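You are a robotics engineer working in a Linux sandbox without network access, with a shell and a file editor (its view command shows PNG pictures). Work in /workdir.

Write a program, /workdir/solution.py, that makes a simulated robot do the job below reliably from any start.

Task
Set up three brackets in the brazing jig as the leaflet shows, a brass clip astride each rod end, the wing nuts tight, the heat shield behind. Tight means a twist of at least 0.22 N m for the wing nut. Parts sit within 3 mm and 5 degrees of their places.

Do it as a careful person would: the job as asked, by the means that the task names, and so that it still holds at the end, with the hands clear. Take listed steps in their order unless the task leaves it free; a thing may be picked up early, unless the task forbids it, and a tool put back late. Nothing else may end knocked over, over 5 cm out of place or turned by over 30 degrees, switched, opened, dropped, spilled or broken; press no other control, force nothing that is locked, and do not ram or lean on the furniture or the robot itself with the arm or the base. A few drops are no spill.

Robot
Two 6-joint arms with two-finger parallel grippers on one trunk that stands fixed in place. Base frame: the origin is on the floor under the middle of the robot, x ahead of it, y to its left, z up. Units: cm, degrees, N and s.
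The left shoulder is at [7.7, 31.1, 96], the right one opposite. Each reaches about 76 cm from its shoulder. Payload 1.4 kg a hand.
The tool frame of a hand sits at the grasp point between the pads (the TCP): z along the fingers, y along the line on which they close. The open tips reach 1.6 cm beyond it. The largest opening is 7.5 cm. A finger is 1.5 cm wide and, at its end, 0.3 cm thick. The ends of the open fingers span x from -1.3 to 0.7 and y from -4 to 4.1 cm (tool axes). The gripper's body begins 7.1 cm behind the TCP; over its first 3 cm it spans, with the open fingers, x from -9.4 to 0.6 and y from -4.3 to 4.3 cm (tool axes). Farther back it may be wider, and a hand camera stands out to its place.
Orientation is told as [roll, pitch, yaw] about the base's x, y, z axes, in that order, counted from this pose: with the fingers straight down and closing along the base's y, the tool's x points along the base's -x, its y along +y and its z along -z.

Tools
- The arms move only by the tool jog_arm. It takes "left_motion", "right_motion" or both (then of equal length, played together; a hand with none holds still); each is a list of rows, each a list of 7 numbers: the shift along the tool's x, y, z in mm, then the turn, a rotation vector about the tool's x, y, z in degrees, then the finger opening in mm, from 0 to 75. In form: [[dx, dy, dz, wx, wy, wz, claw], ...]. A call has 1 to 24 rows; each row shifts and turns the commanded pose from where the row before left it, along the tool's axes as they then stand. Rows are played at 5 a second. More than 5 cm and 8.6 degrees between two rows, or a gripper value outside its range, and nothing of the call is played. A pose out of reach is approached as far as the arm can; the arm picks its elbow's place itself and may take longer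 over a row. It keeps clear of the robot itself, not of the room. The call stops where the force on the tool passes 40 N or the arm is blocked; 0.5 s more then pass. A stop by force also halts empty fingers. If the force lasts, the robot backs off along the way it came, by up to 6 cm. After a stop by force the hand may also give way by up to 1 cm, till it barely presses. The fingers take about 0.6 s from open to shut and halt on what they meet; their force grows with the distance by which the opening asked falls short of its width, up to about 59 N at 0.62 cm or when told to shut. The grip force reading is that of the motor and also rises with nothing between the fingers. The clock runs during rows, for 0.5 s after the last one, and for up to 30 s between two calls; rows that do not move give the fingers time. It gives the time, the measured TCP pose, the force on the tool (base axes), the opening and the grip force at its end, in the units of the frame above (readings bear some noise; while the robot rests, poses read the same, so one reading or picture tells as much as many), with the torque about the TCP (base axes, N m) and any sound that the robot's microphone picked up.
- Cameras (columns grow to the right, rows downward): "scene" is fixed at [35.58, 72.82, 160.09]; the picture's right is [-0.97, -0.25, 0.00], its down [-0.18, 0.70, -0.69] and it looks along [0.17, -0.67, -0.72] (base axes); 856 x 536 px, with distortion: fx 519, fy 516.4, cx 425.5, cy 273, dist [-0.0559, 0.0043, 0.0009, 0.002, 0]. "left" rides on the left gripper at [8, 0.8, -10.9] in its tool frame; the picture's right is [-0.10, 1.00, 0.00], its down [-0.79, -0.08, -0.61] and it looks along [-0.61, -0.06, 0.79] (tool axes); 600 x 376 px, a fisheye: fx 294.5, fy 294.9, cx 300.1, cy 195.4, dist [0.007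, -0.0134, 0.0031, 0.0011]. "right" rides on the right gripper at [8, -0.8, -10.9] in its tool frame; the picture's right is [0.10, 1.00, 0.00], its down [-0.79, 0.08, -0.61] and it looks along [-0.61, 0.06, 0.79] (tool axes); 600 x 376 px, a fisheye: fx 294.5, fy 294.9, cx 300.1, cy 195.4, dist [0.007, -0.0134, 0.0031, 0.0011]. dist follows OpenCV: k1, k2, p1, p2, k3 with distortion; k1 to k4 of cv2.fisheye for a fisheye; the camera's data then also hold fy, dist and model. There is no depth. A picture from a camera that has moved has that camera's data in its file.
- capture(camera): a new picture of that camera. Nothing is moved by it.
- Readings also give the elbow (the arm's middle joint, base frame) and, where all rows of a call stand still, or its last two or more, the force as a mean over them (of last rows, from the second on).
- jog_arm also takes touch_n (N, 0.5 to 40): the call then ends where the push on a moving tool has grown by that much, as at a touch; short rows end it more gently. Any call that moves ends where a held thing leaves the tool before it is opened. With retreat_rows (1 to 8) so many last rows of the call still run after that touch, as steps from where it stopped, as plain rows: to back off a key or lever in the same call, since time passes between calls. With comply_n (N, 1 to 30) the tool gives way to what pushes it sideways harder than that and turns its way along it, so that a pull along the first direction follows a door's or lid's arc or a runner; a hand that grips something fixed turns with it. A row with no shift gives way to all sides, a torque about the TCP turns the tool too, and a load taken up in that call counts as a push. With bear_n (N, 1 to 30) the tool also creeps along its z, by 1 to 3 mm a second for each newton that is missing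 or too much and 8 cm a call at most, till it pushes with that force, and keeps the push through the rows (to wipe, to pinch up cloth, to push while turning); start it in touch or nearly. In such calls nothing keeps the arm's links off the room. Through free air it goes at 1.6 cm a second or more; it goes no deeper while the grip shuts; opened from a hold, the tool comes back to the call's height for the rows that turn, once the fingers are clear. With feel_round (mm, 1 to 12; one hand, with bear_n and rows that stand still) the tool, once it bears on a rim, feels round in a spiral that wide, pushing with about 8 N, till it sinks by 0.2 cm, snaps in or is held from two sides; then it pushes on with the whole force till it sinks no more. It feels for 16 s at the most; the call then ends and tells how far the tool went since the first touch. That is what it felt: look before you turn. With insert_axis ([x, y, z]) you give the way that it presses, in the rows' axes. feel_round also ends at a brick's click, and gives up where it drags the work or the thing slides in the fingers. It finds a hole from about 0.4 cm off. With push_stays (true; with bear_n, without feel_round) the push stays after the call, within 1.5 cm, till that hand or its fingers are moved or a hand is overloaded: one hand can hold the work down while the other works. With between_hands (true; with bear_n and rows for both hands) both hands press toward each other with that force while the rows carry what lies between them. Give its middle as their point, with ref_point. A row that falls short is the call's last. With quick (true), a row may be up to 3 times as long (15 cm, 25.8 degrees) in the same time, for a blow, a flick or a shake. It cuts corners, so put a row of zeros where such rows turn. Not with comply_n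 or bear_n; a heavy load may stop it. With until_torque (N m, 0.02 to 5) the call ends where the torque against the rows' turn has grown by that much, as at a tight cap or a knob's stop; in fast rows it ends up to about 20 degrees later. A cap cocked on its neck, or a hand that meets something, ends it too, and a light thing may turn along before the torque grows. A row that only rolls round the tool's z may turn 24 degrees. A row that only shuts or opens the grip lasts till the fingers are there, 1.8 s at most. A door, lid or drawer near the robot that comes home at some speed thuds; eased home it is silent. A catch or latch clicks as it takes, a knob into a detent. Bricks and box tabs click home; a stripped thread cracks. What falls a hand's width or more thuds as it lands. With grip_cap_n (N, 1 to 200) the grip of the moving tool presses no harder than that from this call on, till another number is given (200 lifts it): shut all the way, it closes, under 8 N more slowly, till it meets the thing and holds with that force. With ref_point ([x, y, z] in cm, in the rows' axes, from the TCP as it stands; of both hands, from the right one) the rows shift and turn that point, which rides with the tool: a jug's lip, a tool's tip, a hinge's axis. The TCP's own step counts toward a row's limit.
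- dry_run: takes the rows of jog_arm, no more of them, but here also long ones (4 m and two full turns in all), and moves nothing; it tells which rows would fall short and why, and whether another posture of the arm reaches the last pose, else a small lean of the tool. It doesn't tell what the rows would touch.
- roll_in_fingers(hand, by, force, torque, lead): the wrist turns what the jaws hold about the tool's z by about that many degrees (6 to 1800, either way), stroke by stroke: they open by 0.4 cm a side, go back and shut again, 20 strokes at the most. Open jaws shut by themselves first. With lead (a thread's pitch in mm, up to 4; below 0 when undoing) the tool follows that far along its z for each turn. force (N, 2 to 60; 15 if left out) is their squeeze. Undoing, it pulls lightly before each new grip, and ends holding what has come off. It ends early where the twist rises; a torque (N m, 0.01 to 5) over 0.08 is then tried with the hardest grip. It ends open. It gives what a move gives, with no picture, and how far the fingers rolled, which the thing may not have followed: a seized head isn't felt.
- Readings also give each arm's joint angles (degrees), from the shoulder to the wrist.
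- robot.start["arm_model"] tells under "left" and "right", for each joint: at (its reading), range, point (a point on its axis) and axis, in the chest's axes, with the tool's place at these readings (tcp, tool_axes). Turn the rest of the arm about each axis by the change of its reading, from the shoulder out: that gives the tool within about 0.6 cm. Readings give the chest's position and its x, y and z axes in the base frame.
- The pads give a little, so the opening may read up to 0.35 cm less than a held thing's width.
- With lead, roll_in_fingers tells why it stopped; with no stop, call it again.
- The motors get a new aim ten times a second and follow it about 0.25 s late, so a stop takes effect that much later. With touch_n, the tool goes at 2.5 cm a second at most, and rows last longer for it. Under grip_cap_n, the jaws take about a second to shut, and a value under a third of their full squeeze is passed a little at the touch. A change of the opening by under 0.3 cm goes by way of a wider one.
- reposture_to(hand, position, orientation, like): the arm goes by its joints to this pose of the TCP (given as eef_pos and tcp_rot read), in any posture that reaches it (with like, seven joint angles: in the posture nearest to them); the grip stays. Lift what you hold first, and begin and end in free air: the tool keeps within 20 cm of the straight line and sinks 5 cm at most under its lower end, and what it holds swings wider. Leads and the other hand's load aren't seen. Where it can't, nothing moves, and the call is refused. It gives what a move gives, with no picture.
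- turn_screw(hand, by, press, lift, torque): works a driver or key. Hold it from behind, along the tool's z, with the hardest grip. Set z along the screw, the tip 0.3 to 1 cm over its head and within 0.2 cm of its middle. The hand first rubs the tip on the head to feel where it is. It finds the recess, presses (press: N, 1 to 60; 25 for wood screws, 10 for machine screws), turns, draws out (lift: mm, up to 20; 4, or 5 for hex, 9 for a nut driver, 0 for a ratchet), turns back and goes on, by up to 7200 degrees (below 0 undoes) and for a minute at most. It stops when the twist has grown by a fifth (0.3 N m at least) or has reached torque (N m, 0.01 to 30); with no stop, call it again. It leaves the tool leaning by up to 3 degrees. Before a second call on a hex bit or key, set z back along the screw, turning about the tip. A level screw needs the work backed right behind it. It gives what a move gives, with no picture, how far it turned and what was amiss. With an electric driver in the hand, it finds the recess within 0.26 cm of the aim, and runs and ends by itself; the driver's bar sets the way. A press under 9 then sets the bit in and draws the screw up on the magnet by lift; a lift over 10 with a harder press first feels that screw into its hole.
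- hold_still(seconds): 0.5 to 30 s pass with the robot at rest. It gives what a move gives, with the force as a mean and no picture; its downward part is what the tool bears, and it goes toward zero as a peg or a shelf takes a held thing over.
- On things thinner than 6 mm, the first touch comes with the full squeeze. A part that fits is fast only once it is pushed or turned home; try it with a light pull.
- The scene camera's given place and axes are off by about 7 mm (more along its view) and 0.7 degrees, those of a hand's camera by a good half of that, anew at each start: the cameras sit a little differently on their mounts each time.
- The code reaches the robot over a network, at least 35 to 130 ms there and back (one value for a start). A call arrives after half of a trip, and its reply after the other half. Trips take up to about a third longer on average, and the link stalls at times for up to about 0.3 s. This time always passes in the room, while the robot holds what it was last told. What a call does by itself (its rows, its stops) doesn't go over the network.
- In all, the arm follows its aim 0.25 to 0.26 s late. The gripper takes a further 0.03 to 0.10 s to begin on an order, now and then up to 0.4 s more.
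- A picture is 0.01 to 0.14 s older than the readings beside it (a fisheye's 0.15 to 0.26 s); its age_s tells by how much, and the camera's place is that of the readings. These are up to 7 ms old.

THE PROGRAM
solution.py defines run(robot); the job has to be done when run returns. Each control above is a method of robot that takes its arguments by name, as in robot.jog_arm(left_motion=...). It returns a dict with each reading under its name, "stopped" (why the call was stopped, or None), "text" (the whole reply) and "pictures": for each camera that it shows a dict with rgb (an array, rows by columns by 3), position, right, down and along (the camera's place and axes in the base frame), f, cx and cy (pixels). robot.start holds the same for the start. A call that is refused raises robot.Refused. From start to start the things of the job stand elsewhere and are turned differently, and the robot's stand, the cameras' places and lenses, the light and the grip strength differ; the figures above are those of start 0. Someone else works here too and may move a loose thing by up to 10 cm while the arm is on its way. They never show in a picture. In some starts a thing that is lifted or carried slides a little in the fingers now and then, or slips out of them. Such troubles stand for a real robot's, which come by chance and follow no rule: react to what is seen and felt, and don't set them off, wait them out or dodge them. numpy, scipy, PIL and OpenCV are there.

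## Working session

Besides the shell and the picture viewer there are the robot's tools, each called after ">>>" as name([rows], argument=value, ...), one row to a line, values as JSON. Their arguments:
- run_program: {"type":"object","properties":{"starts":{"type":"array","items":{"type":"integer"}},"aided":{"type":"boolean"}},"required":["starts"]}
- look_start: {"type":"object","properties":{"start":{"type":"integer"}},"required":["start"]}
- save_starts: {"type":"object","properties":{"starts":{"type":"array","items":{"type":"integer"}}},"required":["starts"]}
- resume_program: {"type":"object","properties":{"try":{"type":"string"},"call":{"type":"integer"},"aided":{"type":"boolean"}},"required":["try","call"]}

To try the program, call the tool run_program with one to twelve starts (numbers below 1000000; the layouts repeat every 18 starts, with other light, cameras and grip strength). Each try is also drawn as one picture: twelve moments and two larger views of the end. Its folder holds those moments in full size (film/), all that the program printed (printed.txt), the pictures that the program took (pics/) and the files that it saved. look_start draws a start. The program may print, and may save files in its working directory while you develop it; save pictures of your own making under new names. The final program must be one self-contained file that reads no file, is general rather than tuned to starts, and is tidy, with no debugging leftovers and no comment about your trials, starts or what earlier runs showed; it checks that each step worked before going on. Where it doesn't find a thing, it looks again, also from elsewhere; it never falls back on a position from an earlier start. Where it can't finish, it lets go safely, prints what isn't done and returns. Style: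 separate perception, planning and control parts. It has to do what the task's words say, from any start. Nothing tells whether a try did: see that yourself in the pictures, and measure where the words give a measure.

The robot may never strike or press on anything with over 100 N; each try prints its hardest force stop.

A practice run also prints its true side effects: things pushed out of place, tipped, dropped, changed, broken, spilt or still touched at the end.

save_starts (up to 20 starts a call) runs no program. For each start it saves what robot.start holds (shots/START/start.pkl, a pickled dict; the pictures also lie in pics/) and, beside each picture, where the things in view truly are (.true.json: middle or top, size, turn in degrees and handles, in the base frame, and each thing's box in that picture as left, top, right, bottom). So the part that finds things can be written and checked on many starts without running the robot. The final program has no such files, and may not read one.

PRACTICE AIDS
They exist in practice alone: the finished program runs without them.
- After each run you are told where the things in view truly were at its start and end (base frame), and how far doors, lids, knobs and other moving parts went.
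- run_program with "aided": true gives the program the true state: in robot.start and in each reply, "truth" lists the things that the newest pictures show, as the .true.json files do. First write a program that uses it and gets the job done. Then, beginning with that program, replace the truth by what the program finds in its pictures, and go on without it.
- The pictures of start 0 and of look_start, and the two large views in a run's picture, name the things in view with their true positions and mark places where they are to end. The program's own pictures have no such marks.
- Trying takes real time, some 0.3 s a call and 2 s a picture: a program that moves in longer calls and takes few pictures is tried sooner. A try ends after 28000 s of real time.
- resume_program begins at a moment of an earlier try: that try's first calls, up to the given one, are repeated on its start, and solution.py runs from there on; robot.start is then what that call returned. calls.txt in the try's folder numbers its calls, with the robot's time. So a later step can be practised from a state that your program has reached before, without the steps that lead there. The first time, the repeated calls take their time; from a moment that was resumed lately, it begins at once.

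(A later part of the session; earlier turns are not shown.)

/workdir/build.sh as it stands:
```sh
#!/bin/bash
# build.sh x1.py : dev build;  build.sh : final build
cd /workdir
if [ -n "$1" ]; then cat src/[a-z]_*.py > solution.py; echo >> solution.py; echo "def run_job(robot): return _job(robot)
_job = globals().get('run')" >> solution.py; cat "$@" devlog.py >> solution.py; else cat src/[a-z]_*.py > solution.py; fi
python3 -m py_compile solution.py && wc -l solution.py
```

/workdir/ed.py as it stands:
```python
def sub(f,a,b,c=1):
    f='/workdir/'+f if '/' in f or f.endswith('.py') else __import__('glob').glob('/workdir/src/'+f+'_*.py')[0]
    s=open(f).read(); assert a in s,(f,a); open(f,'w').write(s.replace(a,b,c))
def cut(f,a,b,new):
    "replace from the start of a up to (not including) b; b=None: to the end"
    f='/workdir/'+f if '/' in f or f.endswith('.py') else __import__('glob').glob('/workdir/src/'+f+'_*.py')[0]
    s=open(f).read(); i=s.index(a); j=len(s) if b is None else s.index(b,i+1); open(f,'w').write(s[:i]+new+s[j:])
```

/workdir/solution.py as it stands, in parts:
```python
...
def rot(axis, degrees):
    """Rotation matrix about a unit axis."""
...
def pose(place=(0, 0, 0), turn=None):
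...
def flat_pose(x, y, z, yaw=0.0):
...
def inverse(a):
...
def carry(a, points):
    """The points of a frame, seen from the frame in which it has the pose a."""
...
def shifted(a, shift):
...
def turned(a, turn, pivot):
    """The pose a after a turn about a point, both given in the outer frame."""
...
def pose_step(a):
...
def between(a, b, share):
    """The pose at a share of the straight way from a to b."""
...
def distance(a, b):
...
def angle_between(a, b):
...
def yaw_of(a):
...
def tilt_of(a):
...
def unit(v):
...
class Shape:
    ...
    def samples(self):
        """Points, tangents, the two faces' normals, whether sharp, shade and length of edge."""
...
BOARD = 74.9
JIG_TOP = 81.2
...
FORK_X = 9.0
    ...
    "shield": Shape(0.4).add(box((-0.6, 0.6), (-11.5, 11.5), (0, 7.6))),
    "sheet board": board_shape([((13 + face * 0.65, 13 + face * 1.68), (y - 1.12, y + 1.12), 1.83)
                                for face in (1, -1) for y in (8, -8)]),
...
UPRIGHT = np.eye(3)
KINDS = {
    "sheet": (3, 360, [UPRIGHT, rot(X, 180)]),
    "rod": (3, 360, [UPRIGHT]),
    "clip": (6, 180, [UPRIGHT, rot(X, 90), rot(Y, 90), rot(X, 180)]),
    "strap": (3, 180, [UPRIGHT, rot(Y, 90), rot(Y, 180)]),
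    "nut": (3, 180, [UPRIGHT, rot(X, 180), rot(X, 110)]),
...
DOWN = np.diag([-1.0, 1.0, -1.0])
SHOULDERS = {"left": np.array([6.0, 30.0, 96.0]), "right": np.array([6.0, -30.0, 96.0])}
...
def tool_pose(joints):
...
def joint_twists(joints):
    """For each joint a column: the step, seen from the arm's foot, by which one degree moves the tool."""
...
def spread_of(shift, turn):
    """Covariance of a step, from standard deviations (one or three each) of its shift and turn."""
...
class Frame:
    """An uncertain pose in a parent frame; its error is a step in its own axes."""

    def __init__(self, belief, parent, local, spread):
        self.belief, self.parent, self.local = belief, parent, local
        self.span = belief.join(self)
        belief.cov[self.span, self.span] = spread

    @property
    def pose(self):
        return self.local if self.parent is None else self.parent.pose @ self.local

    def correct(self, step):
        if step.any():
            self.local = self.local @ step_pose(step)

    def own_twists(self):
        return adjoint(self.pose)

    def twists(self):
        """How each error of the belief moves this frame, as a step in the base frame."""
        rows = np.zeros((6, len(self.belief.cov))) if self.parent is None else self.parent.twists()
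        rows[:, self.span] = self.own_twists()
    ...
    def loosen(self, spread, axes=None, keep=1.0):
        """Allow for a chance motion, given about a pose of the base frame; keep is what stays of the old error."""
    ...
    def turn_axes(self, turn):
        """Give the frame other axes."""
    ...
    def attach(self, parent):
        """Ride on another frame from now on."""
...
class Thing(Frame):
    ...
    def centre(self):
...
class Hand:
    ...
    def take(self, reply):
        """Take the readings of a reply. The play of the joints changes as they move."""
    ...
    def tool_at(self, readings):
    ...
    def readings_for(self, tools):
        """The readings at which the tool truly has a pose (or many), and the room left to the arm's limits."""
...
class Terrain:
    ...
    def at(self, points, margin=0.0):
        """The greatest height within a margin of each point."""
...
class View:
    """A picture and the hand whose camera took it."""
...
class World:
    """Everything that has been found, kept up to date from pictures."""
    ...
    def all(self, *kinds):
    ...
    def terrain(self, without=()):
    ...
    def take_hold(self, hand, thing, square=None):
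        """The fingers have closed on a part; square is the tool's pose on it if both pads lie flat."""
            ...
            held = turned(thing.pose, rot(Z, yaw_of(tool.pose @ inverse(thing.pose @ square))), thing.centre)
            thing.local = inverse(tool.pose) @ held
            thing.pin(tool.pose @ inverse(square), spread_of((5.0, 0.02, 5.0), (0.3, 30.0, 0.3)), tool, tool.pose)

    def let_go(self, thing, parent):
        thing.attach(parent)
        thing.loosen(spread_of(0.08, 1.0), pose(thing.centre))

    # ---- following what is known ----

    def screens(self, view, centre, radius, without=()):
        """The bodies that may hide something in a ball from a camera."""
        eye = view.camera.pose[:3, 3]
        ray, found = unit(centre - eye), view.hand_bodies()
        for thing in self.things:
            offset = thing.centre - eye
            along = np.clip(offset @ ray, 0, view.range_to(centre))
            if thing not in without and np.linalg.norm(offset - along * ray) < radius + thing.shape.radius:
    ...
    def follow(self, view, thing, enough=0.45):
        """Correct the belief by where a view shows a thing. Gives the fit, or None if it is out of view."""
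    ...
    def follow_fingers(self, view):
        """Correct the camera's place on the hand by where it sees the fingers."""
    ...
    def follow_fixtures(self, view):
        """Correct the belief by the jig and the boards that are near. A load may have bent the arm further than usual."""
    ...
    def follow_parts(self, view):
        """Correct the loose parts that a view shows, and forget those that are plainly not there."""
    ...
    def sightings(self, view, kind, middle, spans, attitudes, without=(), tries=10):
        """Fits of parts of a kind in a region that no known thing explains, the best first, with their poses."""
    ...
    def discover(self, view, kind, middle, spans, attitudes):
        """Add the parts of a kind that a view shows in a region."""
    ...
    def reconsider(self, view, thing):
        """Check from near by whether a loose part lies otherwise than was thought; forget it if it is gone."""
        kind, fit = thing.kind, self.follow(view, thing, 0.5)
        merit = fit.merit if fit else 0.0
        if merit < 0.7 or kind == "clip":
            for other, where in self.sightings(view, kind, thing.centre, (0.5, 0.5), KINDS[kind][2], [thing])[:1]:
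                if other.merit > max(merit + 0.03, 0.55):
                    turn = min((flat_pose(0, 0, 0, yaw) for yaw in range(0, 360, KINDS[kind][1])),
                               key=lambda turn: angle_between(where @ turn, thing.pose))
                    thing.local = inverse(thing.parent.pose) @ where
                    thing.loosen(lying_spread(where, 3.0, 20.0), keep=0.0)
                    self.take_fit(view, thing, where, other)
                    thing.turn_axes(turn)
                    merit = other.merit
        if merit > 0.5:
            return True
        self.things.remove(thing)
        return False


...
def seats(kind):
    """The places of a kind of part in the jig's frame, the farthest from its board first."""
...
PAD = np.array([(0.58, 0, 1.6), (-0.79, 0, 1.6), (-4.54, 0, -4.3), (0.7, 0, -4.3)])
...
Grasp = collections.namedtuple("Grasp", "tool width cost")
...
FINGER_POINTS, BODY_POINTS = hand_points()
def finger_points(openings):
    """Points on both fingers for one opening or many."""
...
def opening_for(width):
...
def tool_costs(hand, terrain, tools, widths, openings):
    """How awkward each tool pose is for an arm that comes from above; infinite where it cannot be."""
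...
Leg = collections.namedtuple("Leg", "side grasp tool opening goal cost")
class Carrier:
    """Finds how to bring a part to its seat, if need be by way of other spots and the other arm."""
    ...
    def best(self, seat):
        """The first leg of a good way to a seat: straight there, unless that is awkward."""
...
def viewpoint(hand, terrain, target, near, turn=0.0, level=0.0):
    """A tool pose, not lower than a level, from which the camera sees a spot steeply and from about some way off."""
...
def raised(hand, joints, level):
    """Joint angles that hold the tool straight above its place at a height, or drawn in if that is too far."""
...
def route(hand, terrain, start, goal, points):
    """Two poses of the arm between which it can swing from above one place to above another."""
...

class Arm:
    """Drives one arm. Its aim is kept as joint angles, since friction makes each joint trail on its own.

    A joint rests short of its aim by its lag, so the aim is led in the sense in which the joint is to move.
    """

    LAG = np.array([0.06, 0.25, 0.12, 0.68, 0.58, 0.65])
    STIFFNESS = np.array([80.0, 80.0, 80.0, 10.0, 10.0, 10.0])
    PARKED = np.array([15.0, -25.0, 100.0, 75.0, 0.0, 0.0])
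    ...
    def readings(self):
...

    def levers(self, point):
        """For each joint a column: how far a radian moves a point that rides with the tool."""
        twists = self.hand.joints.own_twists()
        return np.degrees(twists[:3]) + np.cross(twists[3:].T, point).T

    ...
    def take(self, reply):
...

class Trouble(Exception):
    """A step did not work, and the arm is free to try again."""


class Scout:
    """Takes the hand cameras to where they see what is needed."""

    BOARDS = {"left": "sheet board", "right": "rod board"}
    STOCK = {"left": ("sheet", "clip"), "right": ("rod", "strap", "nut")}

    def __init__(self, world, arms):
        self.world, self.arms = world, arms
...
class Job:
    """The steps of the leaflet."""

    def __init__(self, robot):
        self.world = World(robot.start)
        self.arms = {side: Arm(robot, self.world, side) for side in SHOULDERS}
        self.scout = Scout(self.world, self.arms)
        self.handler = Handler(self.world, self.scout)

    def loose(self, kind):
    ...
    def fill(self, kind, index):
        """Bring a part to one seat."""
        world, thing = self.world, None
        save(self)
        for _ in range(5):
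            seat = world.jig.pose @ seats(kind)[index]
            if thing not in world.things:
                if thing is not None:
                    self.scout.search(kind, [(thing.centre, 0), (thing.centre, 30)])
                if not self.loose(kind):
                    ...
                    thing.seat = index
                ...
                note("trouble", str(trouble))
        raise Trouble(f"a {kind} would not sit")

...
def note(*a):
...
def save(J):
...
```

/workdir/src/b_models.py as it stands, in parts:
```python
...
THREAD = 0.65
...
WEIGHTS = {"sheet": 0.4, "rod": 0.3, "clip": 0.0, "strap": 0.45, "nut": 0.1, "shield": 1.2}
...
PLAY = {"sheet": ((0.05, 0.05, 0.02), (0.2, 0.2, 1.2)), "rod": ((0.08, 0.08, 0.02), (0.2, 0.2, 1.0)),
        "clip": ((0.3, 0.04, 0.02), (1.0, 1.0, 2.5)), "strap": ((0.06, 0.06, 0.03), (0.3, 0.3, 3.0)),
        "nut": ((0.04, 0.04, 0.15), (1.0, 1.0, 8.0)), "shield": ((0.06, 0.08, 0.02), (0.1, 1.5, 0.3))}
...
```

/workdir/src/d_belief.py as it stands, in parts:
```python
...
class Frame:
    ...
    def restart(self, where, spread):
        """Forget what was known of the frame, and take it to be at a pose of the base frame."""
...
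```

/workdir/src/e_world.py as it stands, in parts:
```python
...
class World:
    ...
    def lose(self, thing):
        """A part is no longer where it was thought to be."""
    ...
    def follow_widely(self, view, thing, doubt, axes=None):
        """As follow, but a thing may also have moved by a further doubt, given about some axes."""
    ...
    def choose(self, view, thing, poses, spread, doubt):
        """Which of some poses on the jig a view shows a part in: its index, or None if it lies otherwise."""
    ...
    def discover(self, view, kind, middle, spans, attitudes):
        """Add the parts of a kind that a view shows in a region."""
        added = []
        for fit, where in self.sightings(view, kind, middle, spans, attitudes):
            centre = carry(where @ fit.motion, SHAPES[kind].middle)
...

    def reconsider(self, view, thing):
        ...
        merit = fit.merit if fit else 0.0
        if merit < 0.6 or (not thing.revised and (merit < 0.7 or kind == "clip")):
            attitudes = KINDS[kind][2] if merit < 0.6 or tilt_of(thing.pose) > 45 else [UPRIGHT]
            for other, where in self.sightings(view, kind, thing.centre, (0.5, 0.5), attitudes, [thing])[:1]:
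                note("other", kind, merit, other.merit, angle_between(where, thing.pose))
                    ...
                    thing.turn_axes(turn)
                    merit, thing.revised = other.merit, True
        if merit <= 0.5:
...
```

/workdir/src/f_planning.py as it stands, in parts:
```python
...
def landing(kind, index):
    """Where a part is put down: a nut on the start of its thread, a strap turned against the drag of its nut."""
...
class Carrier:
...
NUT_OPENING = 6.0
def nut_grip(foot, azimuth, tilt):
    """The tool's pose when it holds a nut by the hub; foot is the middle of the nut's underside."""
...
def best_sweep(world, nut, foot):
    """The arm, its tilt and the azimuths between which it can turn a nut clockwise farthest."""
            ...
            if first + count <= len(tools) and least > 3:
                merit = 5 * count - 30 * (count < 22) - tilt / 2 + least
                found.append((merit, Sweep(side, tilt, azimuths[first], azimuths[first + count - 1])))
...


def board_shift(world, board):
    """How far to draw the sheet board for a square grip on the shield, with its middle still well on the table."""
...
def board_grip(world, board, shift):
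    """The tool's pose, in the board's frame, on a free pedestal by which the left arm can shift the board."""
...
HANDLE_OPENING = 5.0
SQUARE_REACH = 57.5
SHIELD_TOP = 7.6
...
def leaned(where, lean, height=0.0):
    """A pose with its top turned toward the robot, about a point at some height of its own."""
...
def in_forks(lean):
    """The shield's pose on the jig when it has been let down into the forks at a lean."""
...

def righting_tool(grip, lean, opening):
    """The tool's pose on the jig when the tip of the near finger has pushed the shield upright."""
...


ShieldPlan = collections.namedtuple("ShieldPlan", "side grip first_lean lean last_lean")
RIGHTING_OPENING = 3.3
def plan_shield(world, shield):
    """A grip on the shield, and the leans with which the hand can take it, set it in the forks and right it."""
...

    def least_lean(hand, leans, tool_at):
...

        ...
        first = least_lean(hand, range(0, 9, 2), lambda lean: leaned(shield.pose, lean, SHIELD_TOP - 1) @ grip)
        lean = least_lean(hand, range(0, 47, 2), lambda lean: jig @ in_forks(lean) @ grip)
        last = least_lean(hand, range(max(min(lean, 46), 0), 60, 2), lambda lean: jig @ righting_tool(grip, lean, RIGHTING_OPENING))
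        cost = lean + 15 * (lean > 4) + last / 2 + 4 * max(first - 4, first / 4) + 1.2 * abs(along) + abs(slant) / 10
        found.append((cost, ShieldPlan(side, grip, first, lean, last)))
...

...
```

```bash
cd /workdir; python3 - <<'E'
from ed import *
sub('f','SQUARE_REACH = 57.5','SQUARE_REACH = 55.5')
sub('f','merit = 5 * count - 30 * (count < 22) - tilt / 2 + least','merit = 2.5 * count - 30 * (count < 22) - tilt / 2 + least')
sub('f','''        lean = least_lean(hand, range(0, 47, 2), lambda lean: jig @ in_forks(lean) @ grip)
        last = least_lean(hand, range(max(min(lean, 46), 0), 60, 2), lambda lean: jig @ righting_tool(grip, lean, RIGHTING_OPENING))
''','''        lean = least_lean(hand, [0, 2, 4, *range(12, 49, 2)], lambda lean: jig @ in_forks(lean) @ grip)
        last = least_lean(hand, range(min(lean, 48), 61, 2), lambda lean: jig @ righting_tool(grip, lean, RIGHTING_OPENING))
''')
cut('f','def righting_tool','ShieldPlan =','''def near_tip(tool, opening):
    """The corner of the near finger's tip that touches a shield in front of it."""
    tips = carry(tool, PAD[:2] - math.copysign(opening / 2, tool[0, 1]) * Y)
    return tips[tips[:, 0].argmax()]


def righting_tool(grip, lean, opening):
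    """The tool's pose on the jig when the tip of the near finger has pushed the shield upright."""
    tool = pose((0, grip[1, 3], 0), rot(Y, -lean) @ grip[:3, :3])
    return shifted(tool, (np.array([FORK_X - 0.45, 0, 6.0]) - near_tip(tool, opening)) * (1, 0, 1))


''')
cut('g','class Arm:','    LAG =','''class Trouble(Exception):
    """A step did not work, and the arm is free to try again."""


class Arm:
    """Drives one arm. Its aim is kept as joint angles, since friction makes each joint trail on its own.

    A joint rests short of its aim by its lag, so the aim is led in the sense in which the joint is to move.
    """

''')
cut('g','    def levers',None,'''    def give(self, joints, point, force):
        """How far the aim has to lie beyond some joint angles for a point of the tool frame to exert a force."""
        twists = joint_twists(joints)
        levers = np.degrees(twists[:3]) + np.cross(twists[3:].T, carry(tool_pose(joints), point)).T
        return np.degrees(force @ levers / 100 / self.STIFFNESS)

    def bearing(self, joints, force):
        """As give, for a force upward on the held part or else at the finger tips."""
        held = self.held
        return self.give(joints, carry(held.local, held.shape.middle) if held else PAD[0], force * Z)

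    def call(self, name, **arguments):
        try:
            self.reply = getattr(self.robot, name)(**arguments)
        except self.robot.Refused as refusal:
            raise Trouble(f"the {self.side} arm refused a move: {refusal}")
        for hand in self.world.hands.values():
            hand.take(self.reply)

    def stopped_by(self, words):
        return words in (self.reply["stopped"] or "")

    def check_grip(self):
        held = self.held
        if held and (self.hand.opening < self.claw + 0.08 or self.stopped_by("left the tool")):
            self.world.lose(held)
            raise Trouble(f"a {held.kind} slipped out of the fingers")

    def reposture(self, joints):
        """Go straight to some joint angles; this also tells what the aim is."""
        tool = tool_pose(joints)
        angles = Rotation.from_matrix(tool[:3, :3] @ DOWN.T).as_euler("xyz", degrees=True)
        self.call("reposture_to", hand=self.side, position=(tool[:3, 3] + SHOULDERS[self.side]).tolist(),
                  orientation=angles.tolist())
        self.aim = np.array(joints, float)

    def play(self, aims, claw=None, **options):
        """Play one row for each aim, or more if it is far. Tells whether all were played."""
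        self.claw = self.claw if claw is None else float(np.clip(claw, 0, 7.5))
        self.parked = False
        tools, longest = [tool_pose(self.aim)], 2.9 if options.get("quick") else 0.97
        for a, b in zip([self.aim, *aims], aims):
            pace = max(distance(tool_pose(a), tool_pose(b)) / 5.0, angle_between(tool_pose(a), tool_pose(b)) / 8.6)
            count = math.ceil(1.3 * pace / longest) if pace > longest else 1
            tools += [tool_pose(aim) for aim in np.linspace(a, b, count + 1)[1:]]
        rows = [[*(pose_step(inverse(a) @ b) * (10, 10, 10, 1, 1, 1)).tolist(), 10 * self.claw]
                for a, b in zip(tools, tools[1:])]
        for first in range(0, len(rows), 24):
            self.call("jog_arm", **{self.side + "_motion": rows[first:first + 24]}, **options)
            if self.reply["stopped"]:
                break
        self.aim = self.readings.copy() if self.reply["stopped"] else np.array(aims[-1], float)
        self.check_grip()
        return not self.reply["stopped"]

    def glide(self, legs, claw=None):
        """Pass through (readings, speed) legs, easing in and out."""
        aims, last, weight = [self.aim], self.readings, WEIGHTS[self.held.kind] if self.held else 0.0
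        for goal, speed in legs:
            share = np.clip((goal - last) / 1.0, -1, 1)
            self.lead = share * self.LAG + (1 - np.abs(share)) * self.lead
            tools = [tool_pose(last + (goal - last) * share) for share in np.linspace(0, 1, 7)]
            pace = max(max(distance(a, b) / 4.2, angle_between(a, b) / 7.4) for a, b in zip(tools, tools[1:]))
            count = max(1, math.ceil(6 * pace / speed))
            way = [last + (goal - last) * k / count for k in range(len(aims) > 1, count + 1)]
            aims += [joints + self.lead + self.bearing(joints, weight) for joints in way]
            last = goal
        ease = 4 if max(speed for _, speed in legs) > self.SLOW else 2
        aims = np.array([aims[0]] * (ease - 1) + aims + [aims[-1]] * (ease - 1))
        return self.play([aims[k:k + ease].mean(0) for k in range(1, len(aims) - ease + 1)], claw)

    def line(self, start, tool, speed):
        """Legs that take the tool straight from where some readings have it to a pose."""
        first = self.hand.tool_at(start)
        count = math.ceil(max(distance(first, tool) / 4.0, 1))
        return [(self.hand.readings_for(between(first, tool, (k + 1) / count))[0], speed) for k in range(count)]

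    def reach(self, tool, speed=SLOW, claw=None):
        return self.glide(self.line(self.readings, tool, speed), claw)

    def rise(self, height, claw=None):
        return self.reach(self.hand.tool_at(raised(self.hand, self.readings, self.tool[2, 3] + height)), claw=claw)

    def swing(self, tools, claw=None, press=0.0, **options):
        """Set the fingers, then pass through tool poses, one in each row, pressing down with some force."""
        way = [self.readings] + [self.hand.readings_for(tool)[0] for tool in tools]
        aims = [b + np.clip(b - a, -1, 1) * self.LAG + self.bearing(b, -press) for a, b in zip(way, way[1:])]
        return self.play([self.aim] * (claw is not None) + aims, claw, **options)

    def creep(self, shift):
        """Move the aim by a small step, whatever the tool touches."""
        first, count = self.hand.tool_at(self.aim), 1 + math.ceil(np.linalg.norm(shift) / 0.4)
        return self.play([self.hand.readings_for(shifted(first, shift * (k + 1) / count))[0] for k in range(count)])

    def relax(self):
        """Stop pressing."""
        return self.play([self.readings.copy()])

    def sink(self, miss, entry, tolerance, press=0.8):
        """Go down in steps till miss(), the way that is left to a goal, has no depth; tell how far the aim has run ahead.

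        It goes on below the height entry over the goal only when it is in line to within a tolerance.
        Where it is held up it presses by the joints, since a lower aim alone would also push outward.
        """
        pressed, blocked = 0.0, False
        for _ in range(16):
            way = miss()
            height, aside = -way[2], np.linalg.norm(way[:2])
            room = height - entry
            if height < 0.06 or pressed > press:
                break
            if blocked:
                drop = 0.3
            elif room < -0.25:
                drop = min(height + 0.03, 0.7)
            elif aside < tolerance and room < 0.6:
                drop = min(height, max(room, 0) + 0.45)
            else:
                drop = np.clip(room - 0.25, 0.0, 0.8)
            if blocked:
                played = self.play([self.aim + self.bearing(self.readings, -0.5)] * 2)
            else:
                played = self.creep(np.r_[0.6 * way[:2], -drop])
            if not played:
                break
            sunk = height + miss()[2]
            pressed += drop - sunk
            blocked = drop > 0.25 and sunk < 0.45 * drop and height - sunk < entry + 0.3
            note("sink", -miss(), pressed)
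        return pressed

    def drag(self, shift):
        """Move what the fingers hold along the table, with as much force as that takes."""
        start, length, ahead = self.tool, np.linalg.norm(shift), unit(shift)
        gone, step, pull = 0.0, 1.0, 1.5
        for _ in range(25):
            goal = min(gone + step, length)
            joints = self.hand.readings_for(shifted(start, goal * ahead))[0]
            if not self.play(list(np.linspace(self.aim, joints + self.give(joints, PAD[0], pull * ahead), 5)[1:])):
                break
            before, gone = gone, (self.tool - start)[:3, 3] @ ahead
            step, pull = np.clip(1.0 + gone - before, 1.0, 3.0), pull + 1.1 * (goal - gone)
            note("drag", gone, pull, pose_step(inverse(start) @ self.tool))
            if gone > length - 0.4 or pull > 15:
                break
        self.relax()

    def travel(self, tool, claw=None):
        """Rise, swing over everything and come down to a pose."""
        hand, goal, held = self.hand, self.hand.readings_for(tool)[0], self.held
        points = np.r_[finger_points(hand.opening), finger_points(claw or hand.opening), BODY_POINTS]
        if held:
            points = np.r_[points, carry(held.local, held.shape.samples[0][::5])]
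        for _ in range(2):
            first, last = route(hand, self.world.terrain(), self.readings, goal, points)
            legs = self.line(self.readings, hand.tool_at(first), self.BRISK) + [(last, self.FAST)]
            if self.glide(legs + self.line(last, tool, self.BRISK), claw):
                if distance(self.tool, tool) > 2.5:
                    note("resync", pose_step(inverse(tool) @ self.tool))
                    self.reposture(goal)
                return
            self.rise(5.0)
        raise Trouble(f"the {self.side} arm is blocked")

    def park(self):
        """Go up and back, out of the other arm's way."""
        joints = self.PARKED * (1 if self.side == "left" else -1, 1, 1, 1, 1, 1)
        if not self.parked:
            if self.aim is not None:
                self.travel(self.hand.tool_at(joints))
            self.reposture(joints)
        self.parked = True

    def set_claw(self, claw):
        return self.play([self.aim] * 2, claw)

    def view(self):
        """Come to rest and take a picture."""
        self.call("hold_still", seconds=0.5)
        self.check_grip()
        return View(self.robot.capture(camera=self.side)["pictures"][self.side], self.hand)
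''')
E
cat > src/h_job.py <<'E'


# =============================================================================
# Control: finding, taking and placing parts
# =============================================================================

class Scout:
    """Takes the hand cameras to where they see what is needed."""

    BOARDS = {"left": "sheet board", "right": "rod board"}
    STOCK = {"left": ("sheet", "clip", "shield"), "right": ("rod", "strap", "nut")}

    def __init__(self, world, arms):
        self.world, self.arms = world, arms

    def use(self, side):
        """One arm, with the other one parked."""
        for other, arm in self.arms.items():
            if other != side:
                arm.park()
        return self.arms[side]

    def look(self, arm):
        """A view from where an arm is, with the arm's errors corrected by it."""
        view = arm.view()
        self.world.follow_fingers(view)
        self.world.follow_fixtures(view)
        return view

    def look_at(self, side, spot, near, turn=0.0, level=84.0):
        arm = self.use(side)
        tool = viewpoint(arm.hand, self.world.terrain(), np.array(spot, float), near, turn, level)
        if tool is None:
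            return None
        arm.travel(tool, 7.5)
        return self.look(arm)

    def find_fixture(self, side, kind, spot, height, ys, yaws):
        for turn, ahead, near in ((0, 0, 34), (20, 8, 38), (-20, -6, 30), (0, 4, 42)):
            view = self.look_at(side, spot + ahead * X, near, turn, 93.0)
            if view and self.world.find_fixture(view, kind, height, (36, 72), ys, yaws):
                return
        raise Trouble(f"the {kind} was not found")

    def survey(self):
        """Find the jig, the boards and what lies on them; this also calibrates both arms."""
        world = self.world
        for arm in self.arms.values():
            arm.park()
        self.find_fixture("left", "jig", np.array([50.0, 0.0, JIG_TOP]), JIG_TOP, (-18, 18), [0])
        for side, sign in (("right", -1), ("left", 1)):
            self.look_at(side, world.jig.centre, 26, 0, 91.0)
            beside = world.jig.pose[:3, 3] + (-5, 34 * sign, BOARD - JIG_TOP)
            self.find_fixture(side, self.BOARDS[side], beside, BOARD, (beside[1] - 12, beside[1] + 12), [-4, 0, 4])
            board = world.all(self.BOARDS[side])[0]
            for ahead in (8, -1, -10):
                view = self.look_at(side, carry(board.pose, ahead * X), 20)
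                if view:
                    world.follow_parts(view)
                    for kind in filter(self.missing, self.STOCK[side]):
                        world.discover(view, kind, carry(board.pose, ahead * X), (9, 12), [UPRIGHT])

    def missing(self, kind):
        return KINDS[kind][0] > sum(thing.seat is not None or thing.merit > 0.58 for thing in self.world.all(kind))

    def spots(self, kind):
        """Where to look for a part that has not been seen, the likelier places first, each with a turn of the hand."""
        side = "left" if kind in self.STOCK["left"] else "right"
        sign, jig = 1 if side == "left" else -1, self.world.jig.pose[:3, 3]
        on_board = [carry(self.world.all(self.BOARDS[side])[0].pose, ahead * X) for ahead in (-7, 7)]
        round_it = [jig + (x, sign * y, 0) for x, y in ((-10, 46), (-16, 8), (17, 22), (4, 48), (0, 0), (-16, -10), (-6, -34))]
        spots = round_it[:4] + on_board + round_it[4:] if kind == "strap" else on_board + round_it
        return [(spot, turn) for turn in (0, 30) for spot in spots]

    def search(self, kind, spots):
        """Look at spots in turn till a part of a kind shows. Gives what was found."""
        world = self.world
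        for spot, turn in spots:
            side = "left" if spot[1] > world.jig.centre[1] else "right"
            spot = np.r_[spot[:2], world.terrain().at(spot)]
            view = self.look_at(side, spot, 22, turn, 86.0)
            if view:
                world.follow_parts(view)
                for attitudes in [UPRIGHT], KINDS[kind][2][1:]:
                    found = world.discover(view, kind, spot, (24, 24) if kind == "strap" else (12, 12), attitudes)
                    if found:
                        return found
        return []

    def search_near(self, thing):
        """Look for a part round the place where it was lost."""
        aside = ((0, 0, 0), (-6, 0, 30), (0, 8, -30), (0, -8, 30), (6, 0, -30))
        return self.search(thing.kind, [(thing.centre + (x, y, 0), turn) for x, y, turn in aside])

    def sits(self, arm, thing, seat):
        """Whether a part is seen on a seat, from where an arm is or else from a better place."""
        if self.world.sits(self.look(arm), thing, seat):
            return True
        view = self.look_at(arm.side, thing.centre, 14, 20)
        return view is not None and self.world.sits(view, thing, seat)


class Handler:
    """Takes a part and puts it down."""

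    HOVER = 2.5
    SQUEEZE = 0.4
    # How far above its place a part first meets the jig.
    ENTRY = {"sheet": 1.0, "rod": 1.1, "clip": 0.6, "strap": 2.15, "nut": 0.48}
    # Where to aim, try by try: toward the wrist, since a part that is pressed skids away from it, and sideways.
    AIMS = ((0.06, 0), (0.03, 0), (0.2, 0), (-0.12, 0), (0.05, 0.17), (0.05, -0.17))

    def __init__(self, world, scout):
        self.world, self.scout = world, scout

    def approach(self, thing, leg):
        """Bring the open fingers round a part."""
        world, arm = self.world, self.scout.use(leg.side)
        planned, grasp = thing.pose, inverse(thing.pose) @ leg.tool
        arm.travel(shifted(leg.tool, self.HOVER * Z), leg.opening)
        for height, shift in ((1.1, 0.8), (0.0, 1.0)):
            if not world.reconsider(self.scout.look(arm), thing):
                raise Trouble(f"a {thing.kind} is not where it was seen")
            if distance(thing.pose @ grasp, planned @ grasp) > shift or angle_between(thing.pose, planned) > 10 * shift:
                raise Trouble(f"a {thing.kind} lies otherwise than it seemed")
            if height:
                arm.reach(shifted(thing.pose @ grasp, height * Z))
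        if arm.sink(lambda: carry(thing.pose @ grasp, PAD[0]) - carry(arm.tool, PAD[0]), 0.15, 0.15, 0.4) > 0.3:
            arm.relax()
        return arm

    def pick(self, thing, leg):
        world, arm, kind, width = self.world, self.approach(thing, leg), thing.kind, leg.grasp.width
        arm.set_claw({"clip": 0.6, "shield": 0.5}.get(kind, width - self.SQUEEZE))
        opening = arm.hand.opening
        note("grip", kind, width, opening, arm.reply[arm.side + "_grip_force"], pose_step(inverse(thing.pose @ leg.grasp.tool) @ arm.tool))
        if opening < arm.claw + 0.12:
            arm.set_claw(leg.opening)
            arm.rise(self.HOVER)
            raise Trouble(f"the fingers missed a {kind}")
        crosswise = kind == "clip" and tilt_of(thing.pose) < 15 and (opening > 1.035) != (width > 1.1)
        world.take_hold(arm.hand, thing, leg.grasp.tool if opening < width + 0.07 or crosswise else None)
        if crosswise:
            thing.turn_axes(flat_pose(0, 0, 0, 90))
        arm.rise(self.HOVER + (kind == "shield"))
        self.check_hold(arm, thing)
        return arm

    def check_hold(self, arm, thing):
        """Look where a held part is now; it may have slid in the fingers."""
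        view = self.scout.look(arm)
        thing.loosen(spread_of((0.03, 0.01, 0.03), (0.1, 0.7, 0.1)), arm.tool)
        fit = self.world.follow_widely(view, thing, spread_of((0.4, 0.02, 0.4), (1.5, 8.0, 1.5)), arm.tool)
        note("held", thing.kind, fit and fit.merit, pose_step(thing.local))

    def insert(self, arm, thing, local, entry, aims):
        """Bring a held part down to a pose of the jig's frame and leave it pressed there."""
        jig = self.world.jig

        def tool_for(height):
            return shifted(jig.pose @ local, height * Z + aside) @ inverse(thing.local)

        def miss():
            way = (jig.pose @ local - thing.pose)[:3, 3]
            return way + aside * np.clip(-way[2] / min(entry, 0.6), 0, 1)

        aside = np.zeros(3)
        arm.travel(tool_for(entry + 2.2))
        self.check_hold(arm, thing)
        for inward, sideways in aims:
            wristward = unit((arm.hand.base.pose - arm.tool)[:3, 3] * (1, 1, 0))
            aside = inward * wristward + sideways * np.cross(Z, wristward)
            for _ in range(3):
                if arm.hand.readings_for(tool_for(0))[1] < -1:
                    raise Trouble(f"the {thing.kind} has shifted too far in the fingers")
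                arm.reach(tool_for(entry + 0.7))
                self.check_hold(arm, thing)
                note("miss", -miss(), pose_step(inverse(jig.pose @ local) @ thing.pose)[3:])
                if np.linalg.norm(miss()[:2]) < 0.5 and angle_between(thing.pose, jig.pose @ local) < 2.5:
                    break
            arm.sink(miss, entry, 0.1)
            self.check_hold(arm, thing)
            note("down", pose_step(inverse(jig.pose @ local) @ thing.pose))
            if -miss()[2] < 0.25:
                return
            arm.reach(tool_for(entry + 1.5))
        raise Trouble(f"a {thing.kind} would not go in")

    def release(self, arm, thing):
        if np.abs(arm.aim - arm.readings).max() > 1.0:
            arm.relax()
        self.world.let_go(thing, self.world.jig)
        arm.set_claw(opening_for(arm.hand.opening + 0.1))
        arm.rise(self.HOVER)

    def put_down(self, arm, thing, goal):
        """Put a held part on a level spot, or on a seat where it is not to stay."""
        local = inverse(self.world.jig.pose) @ goal
        on_seat = any(distance(local, seat) < 0.3 for seat in seats(thing.kind))
        entry = self.ENTRY.get(thing.kind, 2.0) if on_seat or thing.kind == "shield" else 0.1
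        try:
            self.insert(arm, thing, local, entry, self.AIMS if on_seat else self.AIMS[:1])
        except Trouble:
            if not arm.held:
                raise
            arm.sink(lambda: (goal - thing.pose)[:3, 3], entry, 1.0, 0.4)
        self.release(arm, thing)
        self.world.reconsider(self.scout.look(arm), thing)

    def start_thread(self, arm, nut):
        """Twist a held nut onto its stud, as far as the arm can follow."""
        foot, tools = nut.pose[:3, 3], []
        upright = pose(foot, rot(Z, yaw_of(nut.pose))) @ inverse(nut.local)
        for angle in range(7, 120, 7):
            tools.append(turned(upright, rot(Z, -angle), foot))
        free = np.isfinite(tool_costs(arm.hand, self.world.terrain(), np.array(tools), *np.full((2, len(tools)), arm.hand.opening + 1.2)))
        note("twist", 7 * np.r_[free, False].argmin())
        arm.swing(tools[:max(np.r_[free, False].argmin(), 8)], press=0.6, until_torque=0.4)

    def move(self, thing, leg, index):
        """Take a part and put it on a seat, or down on the way there."""
        world, kind, origin = self.world, thing.kind, thing.pose
        arm, place = self.pick(thing, leg), landing(kind, index)
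        onward = Carrier(world, thing).best(world.jig.pose @ place)
        try:
            if onward is None:
                raise Trouble(f"a {kind} is held awkwardly")
            if distance(onward.goal, world.jig.pose @ place) > 0.1:
                return self.put_down(arm, thing, onward.goal)
            self.insert(arm, thing, inverse(world.jig.pose) @ onward.goal, self.ENTRY[kind], self.AIMS)
        except Trouble:
            if arm.held:
                self.put_down(arm, thing, origin)
            raise
        if kind == "nut":
            self.start_thread(arm, thing)
        self.release(arm, thing)
        if not self.scout.sits(arm, thing, place):
            raise Trouble(f"a {kind} does not sit right")
        thing.seat = index
E
cat > src/i_job.py <<'E'


# =============================================================================
# Control: the wing nuts, the heat shield and the whole job
# =============================================================================

class Tightener:
    """Runs a wing nut down stroke by stroke, with the hand swinging round the stud."""

    TORQUE = 0.45
    LIFT = 2.0

    def __init__(self, world, scout):
        self.world, self.scout = world, scout

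    def gauge(self, arm, nut, seat, expected):
        """How high a nut is seen over its seat; None if it is not seen on its stud."""
        jig = self.world.jig
        poses = [jig.pose @ seat @ flat_pose(0, 0, expected, yaw) for yaw in range(0, 180, 15)]
        if self.world.choose(self.scout.look(arm), nut, poses, spread_of(*PLAY["nut"]), spread_of(0.1, 4.0)) is None:
            return None
        note("nut", pose_step(inverse(jig.pose @ seat) @ nut.pose), tilt_of(nut.pose))
        return (inverse(jig.pose @ seat) @ nut.pose)[2, 3]

    def tighten(self, nut):
        world, seat, height = self.world, seats("nut")[nut.seat], THREAD
        sweep = best_sweep(world, nut, carry(world.jig.pose @ seat, np.zeros(3)))
        if sweep is None:
            raise Trouble("a nut is out of reach")
        arm = self.scout.use(sweep.side)

        def grip(azimuth, lift=0.0):
            return nut_grip(carry(world.jig.pose @ seat, (max(height, 0) + lift) * Z), azimuth, sweep.tilt)

        def way_to(azimuth, step, lift=0.0):
            now = yaw_of(arm.tool @ pose(turn=DOWN))
            return [grip(angle, lift) for angle in np.linspace(now, azimuth, 2 + int(abs(now - azimuth) / step))]

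        def twist(step, claw=None, **options):
            arm.swing(way_to(sweep.last, step)[1:], claw, until_torque=self.TORQUE, **options)
            note("stroke", arm.hand.opening, yaw_of(arm.tool @ pose(turn=DOWN)), arm.reply[arm.side + "_moment"][2])
            return arm.stopped_by("torque grew")

        arm.travel(grip(sweep.first, self.LIFT), NUT_OPENING)
        firm, doubts = False, 0
        for stroke in range(45):
            if firm or stroke % 4 == 0:
                seen = self.gauge(arm, nut, seat, max(height, 0))
                if firm and seen is not None and seen < 0.15:
                    return
                height, doubts = height if seen is None else seen, doubts + (firm or seen is None)
                if doubts > 3:
                    break
            arm.reach(grip(sweep.first))
            firm = twist(12, 0.0, quick=True) and twist(5)
            height -= 0.05
            arm.relax() if firm else None
            arm.set_claw(NUT_OPENING)
            back = way_to(sweep.first, 18, self.LIFT)
            arm.swing([between(arm.tool, back[0], 0.5), back[0], *back, back[-1]], quick=True)
        raise Trouble("a nut would not run down tight")


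class Shielder:
    """Brings the heat shield within reach, by drawing its board near, and stands it in the forks."""

    def __init__(self, world, scout, handler):
        self.world, self.scout, self.handler = world, scout, handler

    def shift_board(self, goal):
        """Take the sheet board by a free pedestal and slide it till its middle is at a goal."""
        world, board = self.world, self.world.all("sheet board")[0]
        for _ in range(3):
            shift = (goal - board.pose[:3, 3]) * (1, 1, 0)
            grip = board_grip(world, board, shift) if np.linalg.norm(shift) > 1.2 else None
            if grip is None:
                break
            arm = self.scout.use("left")
            arm.travel(shifted(board.pose @ grip, Handler.HOVER * Z), HANDLE_OPENING)
            self.scout.look(arm)
            arm.reach(shifted(board.pose @ grip, 0.1 * Z))
            arm.set_claw(1.9)
            note("handle", arm.hand.opening)
            if 2.1 < arm.hand.opening < 2.8:
                start = arm.tool
                arm.drag(shift)
                world.slide(board, arm.tool @ inverse(start), start)
            arm.set_claw(HANDLE_OPENING)
            arm.rise(Handler.HOVER)
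            self.scout.look_at("left", board.centre, 28)
            note("board", board.pose[:3, 3], yaw_of(board.pose))
        return np.linalg.norm((goal - board.pose[:3, 3])[:2]) < 2.0

    def right(self, arm, shield, plan):
        """Push a shield that leans in the forks upright with the near finger, so that it drops in."""
        jig = self.world.jig
        first, start = arm.tool, near_tip(arm.tool, 1.3)
        self.world.let_go(shield, jig)
        for share, opening in ((0.3, 2.3), (0.65, 2.8), (1.0, RIGHTING_OPENING)):
            last = jig.pose @ righting_tool(plan.grip, plan.last_lean, opening)
            tool = between(first, last, share)
            tip = start + share * (near_tip(last, opening) - start)
            arm.reach(shifted(tool, tip - near_tip(tool, opening)), 1.5 * Arm.GENTLE, opening)
            note("right", carry(inverse(jig.pose), near_tip(arm.tool, opening)))
        for _ in range(3):
            short = near_tip(last, opening) - near_tip(arm.tool, opening)
            if short[0] > 0.1:
                arm.creep(short)
        arm.reach(shifted(arm.tool, 3.5 * unit(Z - arm.tool[:3, 2])))
        shield.restart(jig.pose @ seats("shield")[0], spread_of(*PLAY["shield"]))

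    def set_up(self, shield):
        world, handler = self.world, self.handler
        plan, origin = plan_shield(world, shield), shield.pose
        if plan is None:
            raise Trouble("the shield is out of reach")
        note("shield", plan.side, plan.grip[:3, 3], plan[2:])
        tool = leaned(shield.pose, plan.first_lean, SHIELD_TOP - 1) @ plan.grip
        arm = handler.pick(shield, Leg(plan.side, Grasp(plan.grip, 1.2, 0.0), tool, 3.0, None, 0.0))
        rest = in_forks(plan.lean)
        try:
            entry = 2.74 + 0.6 * math.sin(math.radians(plan.lean)) - rest[2, 3]
            handler.insert(arm, shield, rest, entry, handler.AIMS)
        except Trouble:
            if arm.held:
                handler.put_down(arm, shield, origin)
            raise
        if plan.lean > 5:
            self.right(arm, shield, plan)
        else:
            handler.release(arm, shield)
        if not self.scout.sits(arm, shield, seats("shield")[0]):
            raise Trouble("the shield does not sit right")
        shield.seat = 0


class Job:
    """The steps of the leaflet."""

    def __init__(self, robot):
        self.world = World(robot.start)
        self.arms = {side: Arm(robot, self.world, side) for side in SHOULDERS}
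        self.scout = Scout(self.world, self.arms)
        self.handler = Handler(self.world, self.scout)
        self.tightener = Tightener(self.world, self.scout)
        self.shielder = Shielder(self.world, self.scout, self.handler)
        self.board_home = None

    def next_move(self, kind, index):
        """A loose part and the first leg of its way to a seat. What lies on the jig goes first."""
        world, spots, hopeless = self.world, iter(self.scout.spots(kind)), []
        while True:
            for thing in sorted(world.loose(kind), key=lambda thing: (thing.centre[2] < JIG_TOP, thing.failures // 2,
                                                                      thing.merit < 0.58, thing.centre[0])):
                leg = None if thing in hopeless else Carrier(world, thing).best(world.jig.pose @ landing(kind, index))
                if leg is not None:
                    return thing, leg
                hopeless.append(thing)
            if not self.scout.search(kind, spots):
                raise Trouble(f"a {kind} lies out of reach" if hopeless else f"no further {kind} was found")

    def fill(self, kind, index):
        """Bring a part to one seat."""
        save(self)
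        for _ in range(10):
            thing, leg = self.next_move(kind, index)
            note("leg", kind, index, leg.side, leg.cost, thing.centre, 180 - tilt_of(leg.tool), leg.grasp.width)
            try:
                self.handler.move(thing, leg, index)
            except Trouble as trouble:
                note("trouble", str(trouble))
                thing.failures += 1
            if thing.seat is not None:
                return thing
            if thing not in self.world.things:
                self.scout.search_near(thing)
        raise Trouble(f"a {kind} would not sit")

    def draw_board(self):
        board = self.world.all("sheet board")[0]
        self.board_home = board.pose[:3, 3].copy()
        self.shielder.shift_board(self.board_home + board_shift(self.world, board))
E
python3 - <<'E'
from ed import *
sub('d','''    @property
    def body(self):''','''    @property
    def merit(self):
        """How well the pictures have borne it out."""
        return float(np.mean(self.merits[-3:])) if self.merits else 1.0

    @property
    def body(self):''')
sub('e','''    # ---- following what is known ----
''','''    def slide(self, board, motion, grip):
        """A board, and what lies on it, has been moved along the table by a hand that held it at a pose."""
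        for thing in self.things:
            local = carry(inverse(board.pose), thing.centre)
            if thing is not board and (np.abs(local[:2]) < (16, 12)).all():
                thing.attach(board)
        shift = carry(motion, grip[:3, 3]) - grip[:3, 3]
        board.local = shifted(turned(board.pose, rot(Z, yaw_of(motion)), grip[:3, 3]), shift * (1, 1, 0))
        board.loosen(spread_of((0.3, 0.3, 0.0), (0.0, 0.0, 2.0)), pose(grip[:3, 3]))

    # ---- following what is known ----
''')
sub('e','''        if merit < 0.6 or (not thing.revised and (merit < 0.7 or kind == "clip")):
''','''        if merit < 0.6 or (not thing.revised and (merit < 0.7 or kind == "clip")):
            thing.revised = True
''')
sub('e','merit, thing.revised = other.merit, True','merit = other.merit')
sub('e','''        added = []
        for fit, where in self.sightings(view, kind, middle, spans, attitudes):''','''        added = []
        for fit, where in self.sightings(view, kind, middle, spans, attitudes):''')
E
cat > x9.py <<'E'
def main(robot):
    J=Job(robot);W=J.world;J.scout.survey()
    for t in W.things: note('found',t.kind,t.centre,yaw_of(t.pose),np.array(t.merits))
    J.fill('sheet',0);save(J)
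    J.draw_board();save(J)
    try: J.shielder.set_up(W.all('shield')[0])
    except Trouble as e: print(e)
    save(J)
    print(J.shielder.shift_board(J.board_home))
    for a in J.arms.values(): a.park()
E
./build.sh x9.py; python3 -m pyflakes solution.py 2>&1 | head
```

```text
2300 solution.py
python3.13: No module named pyflakes
```

>>> run_program(starts=[10,8])

```text
start 10: the program ran to its end; ended at 296 s after 178 calls; force stops 0; side effects: none; picture: runs/028_start10/film.png
truly, at the start (base frame, cm): sheet offcut middle [50.6, 33.6, 75.9], turned -89.0 degrees; bent rod middle [67.5, -30.4, 76.2], turned -89.0 degrees; clamp strap middle [43.0, -19.1, 74.7], turned 42.0 degrees; brass clip middle [50.9, 24.3, 75.3], turned -91.0 degrees; brass clip middle [50.9, 19.5, 75.3], turned -98.0 degrees; sheet offcut middle [58.5, 33.5, 75.9], turned -94.0 degrees; bent rod middle [67.5, -38.6, 76.2], turned -92.0 degrees; clamp strap middle [48.3, -53.2, 75.2], turned 38.0 degrees; sheet offcut middle [66.6, 33.4, 75.9], turned -90.0 degrees; bent rod middle [67.5, -46.8, 76.2], turned -88.0 degrees; clamp strap middle [56.8, -42.9, 75.6], turned 128.0 degrees; heat shield middle [75.0, 28.2, 78.7], turned -91.0 degrees; wing nut middle [47.6, -31.1, 75.9], turned -90.0 degrees; wing nut middle [47.6, -38.6, 75.9], turned -70.0 degrees; wing nut middle [45.7, -46.1, 75.9], turned -130.0 degrees; rod board middle [60.1, -38.6, 74.9], turned -90.0 degrees
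truly, at the end (base frame, cm): sheet offcut middle [54.4, -17.2, 82.1], turned -89.0 degrees; bent rod middle [67.5, -30.4, 76.2], turned -89.0 degrees; clamp strap middle [43.0, -19.1, 74.7], turned 42.0 degrees; brass clip middle [50.7, 24.5, 75.3], turned -91.0 degrees; brass clip middle [50.8, 19.6, 75.3], turned -97.0 degrees; sheet offcut middle [58.3, 33.7, 75.9], turned -94.0 degrees; bent rod middle [67.5, -38.6, 76.2], turned -92.0 degrees; clamp strap middle [48.3, -53.2, 75.2], turned 38.0 degrees; brass clip middle [58.3, 24.4, 75.3], turned -84.0 degrees; brass clip middle [58.3, 19.6, 75.3], turned -90.0 degrees; sheet offcut middle [66.3, 33.6, 75.9], turned -90.0 degrees; bent rod middle [67.5, -46.8, 76.2], turned -88.0 degrees; clamp strap middle [56.8, -42.9, 75.6], turned 128.0 degrees; brass clip middle [65.8, 24.3, 75.3], turned -77.0 degrees; brass clip middle [65.8, 19.5, 75.3], turned -83.0 degrees; heat shield middle [69.6, -5.6, 85.0], turned -90.0 degrees
True
real 424 cpu 51 calls 179

start 8: the program ran to its end; ended at 242 s after 135 calls; force stops 0; side effects: none; picture: runs/028_start8/film.png
truly, at the start (base frame, cm): sheet offcut middle [36.5, 33.6, 75.9], turned -88.0 degrees; bent rod middle [57.3, -30.9, 76.2], turned -93.0 degrees; clamp strap middle [45.3, -48.4, 75.6], turned 123.0 degrees; brass clip middle [37.1, 24.3, 75.3], turned -90.0 degrees; brass clip middle [37.1, 19.5, 75.3], turned -97.0 degrees; sheet offcut middle [44.5, 33.6, 75.9], turned -93.0 degrees; bent rod middle [56.7, -39.1, 76.2], turned -96.0 degrees; clamp strap middle [36.8, -8.6, 74.7], turned -72.0 degrees; brass clip middle [44.6, 24.3, 75.3], turned -83.0 degrees; brass clip middle [44.6, 19.5, 75.3], turned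 -90.0 degrees; sheet offcut middle [52.5, 33.7, 75.9], turned -89.0 degrees; bent rod middle [56.2, -47.3, 76.2], turned -92.0 degrees; clamp strap middle [43.1, -55.8, 74.7], turned -158.0 degrees; brass clip middle [52.1, 24.4, 75.3], turned -76.0 degrees; brass clip middle [52.1, 19.6, 75.3], turned -83.0 degrees; heat shield middle [61.0, 28.6, 78.7], turned -90.0 degrees
truly, at the end (base frame, cm): sheet offcut middle [44.4, -17.2, 82.1], turned -90.0 degrees; bent rod middle [57.3, -30.9, 76.2], turned -93.0 degrees; clamp strap middle [45.3, -48.4, 75.6], turned 123.0 degrees; brass clip middle [37.3, 24.4, 75.3], turned -90.0 degrees; brass clip middle [37.4, 19.5, 75.3], turned -97.0 degrees; sheet offcut middle [44.7, 33.7, 75.9], turned -93.0 degrees; bent rod middle [56.7, -39.1, 76.2], turned -96.0 degrees; clamp strap middle [36.8, -8.6, 74.7], turned -72.0 degrees; brass clip middle [44.8, 24.4, 75.3], turned -83.0 degrees; brass clip middle [44.9, 19.6, 75.3], turned -90.0 degrees; sheet offcut middle [52.7, 33.7, 75.9], turned -89.0 degrees; bent rod middle [56.2, -47.3, 76.2], turned -92.0 degrees; clamp strap middle [43.1, -55.8, 74.7], turned -158.0 degrees; brass clip middle [52.3, 24.4, 75.3], turned -76.0 degrees; brass clip middle [52.4, 19.6, 75.3], turned -83.0 degrees; heat shield middle [61.2, 28.7, 78.7], turned -90.0 degrees
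a shield lies otherwise than it seemed
True
real 339 cpu 47 calls 136
```

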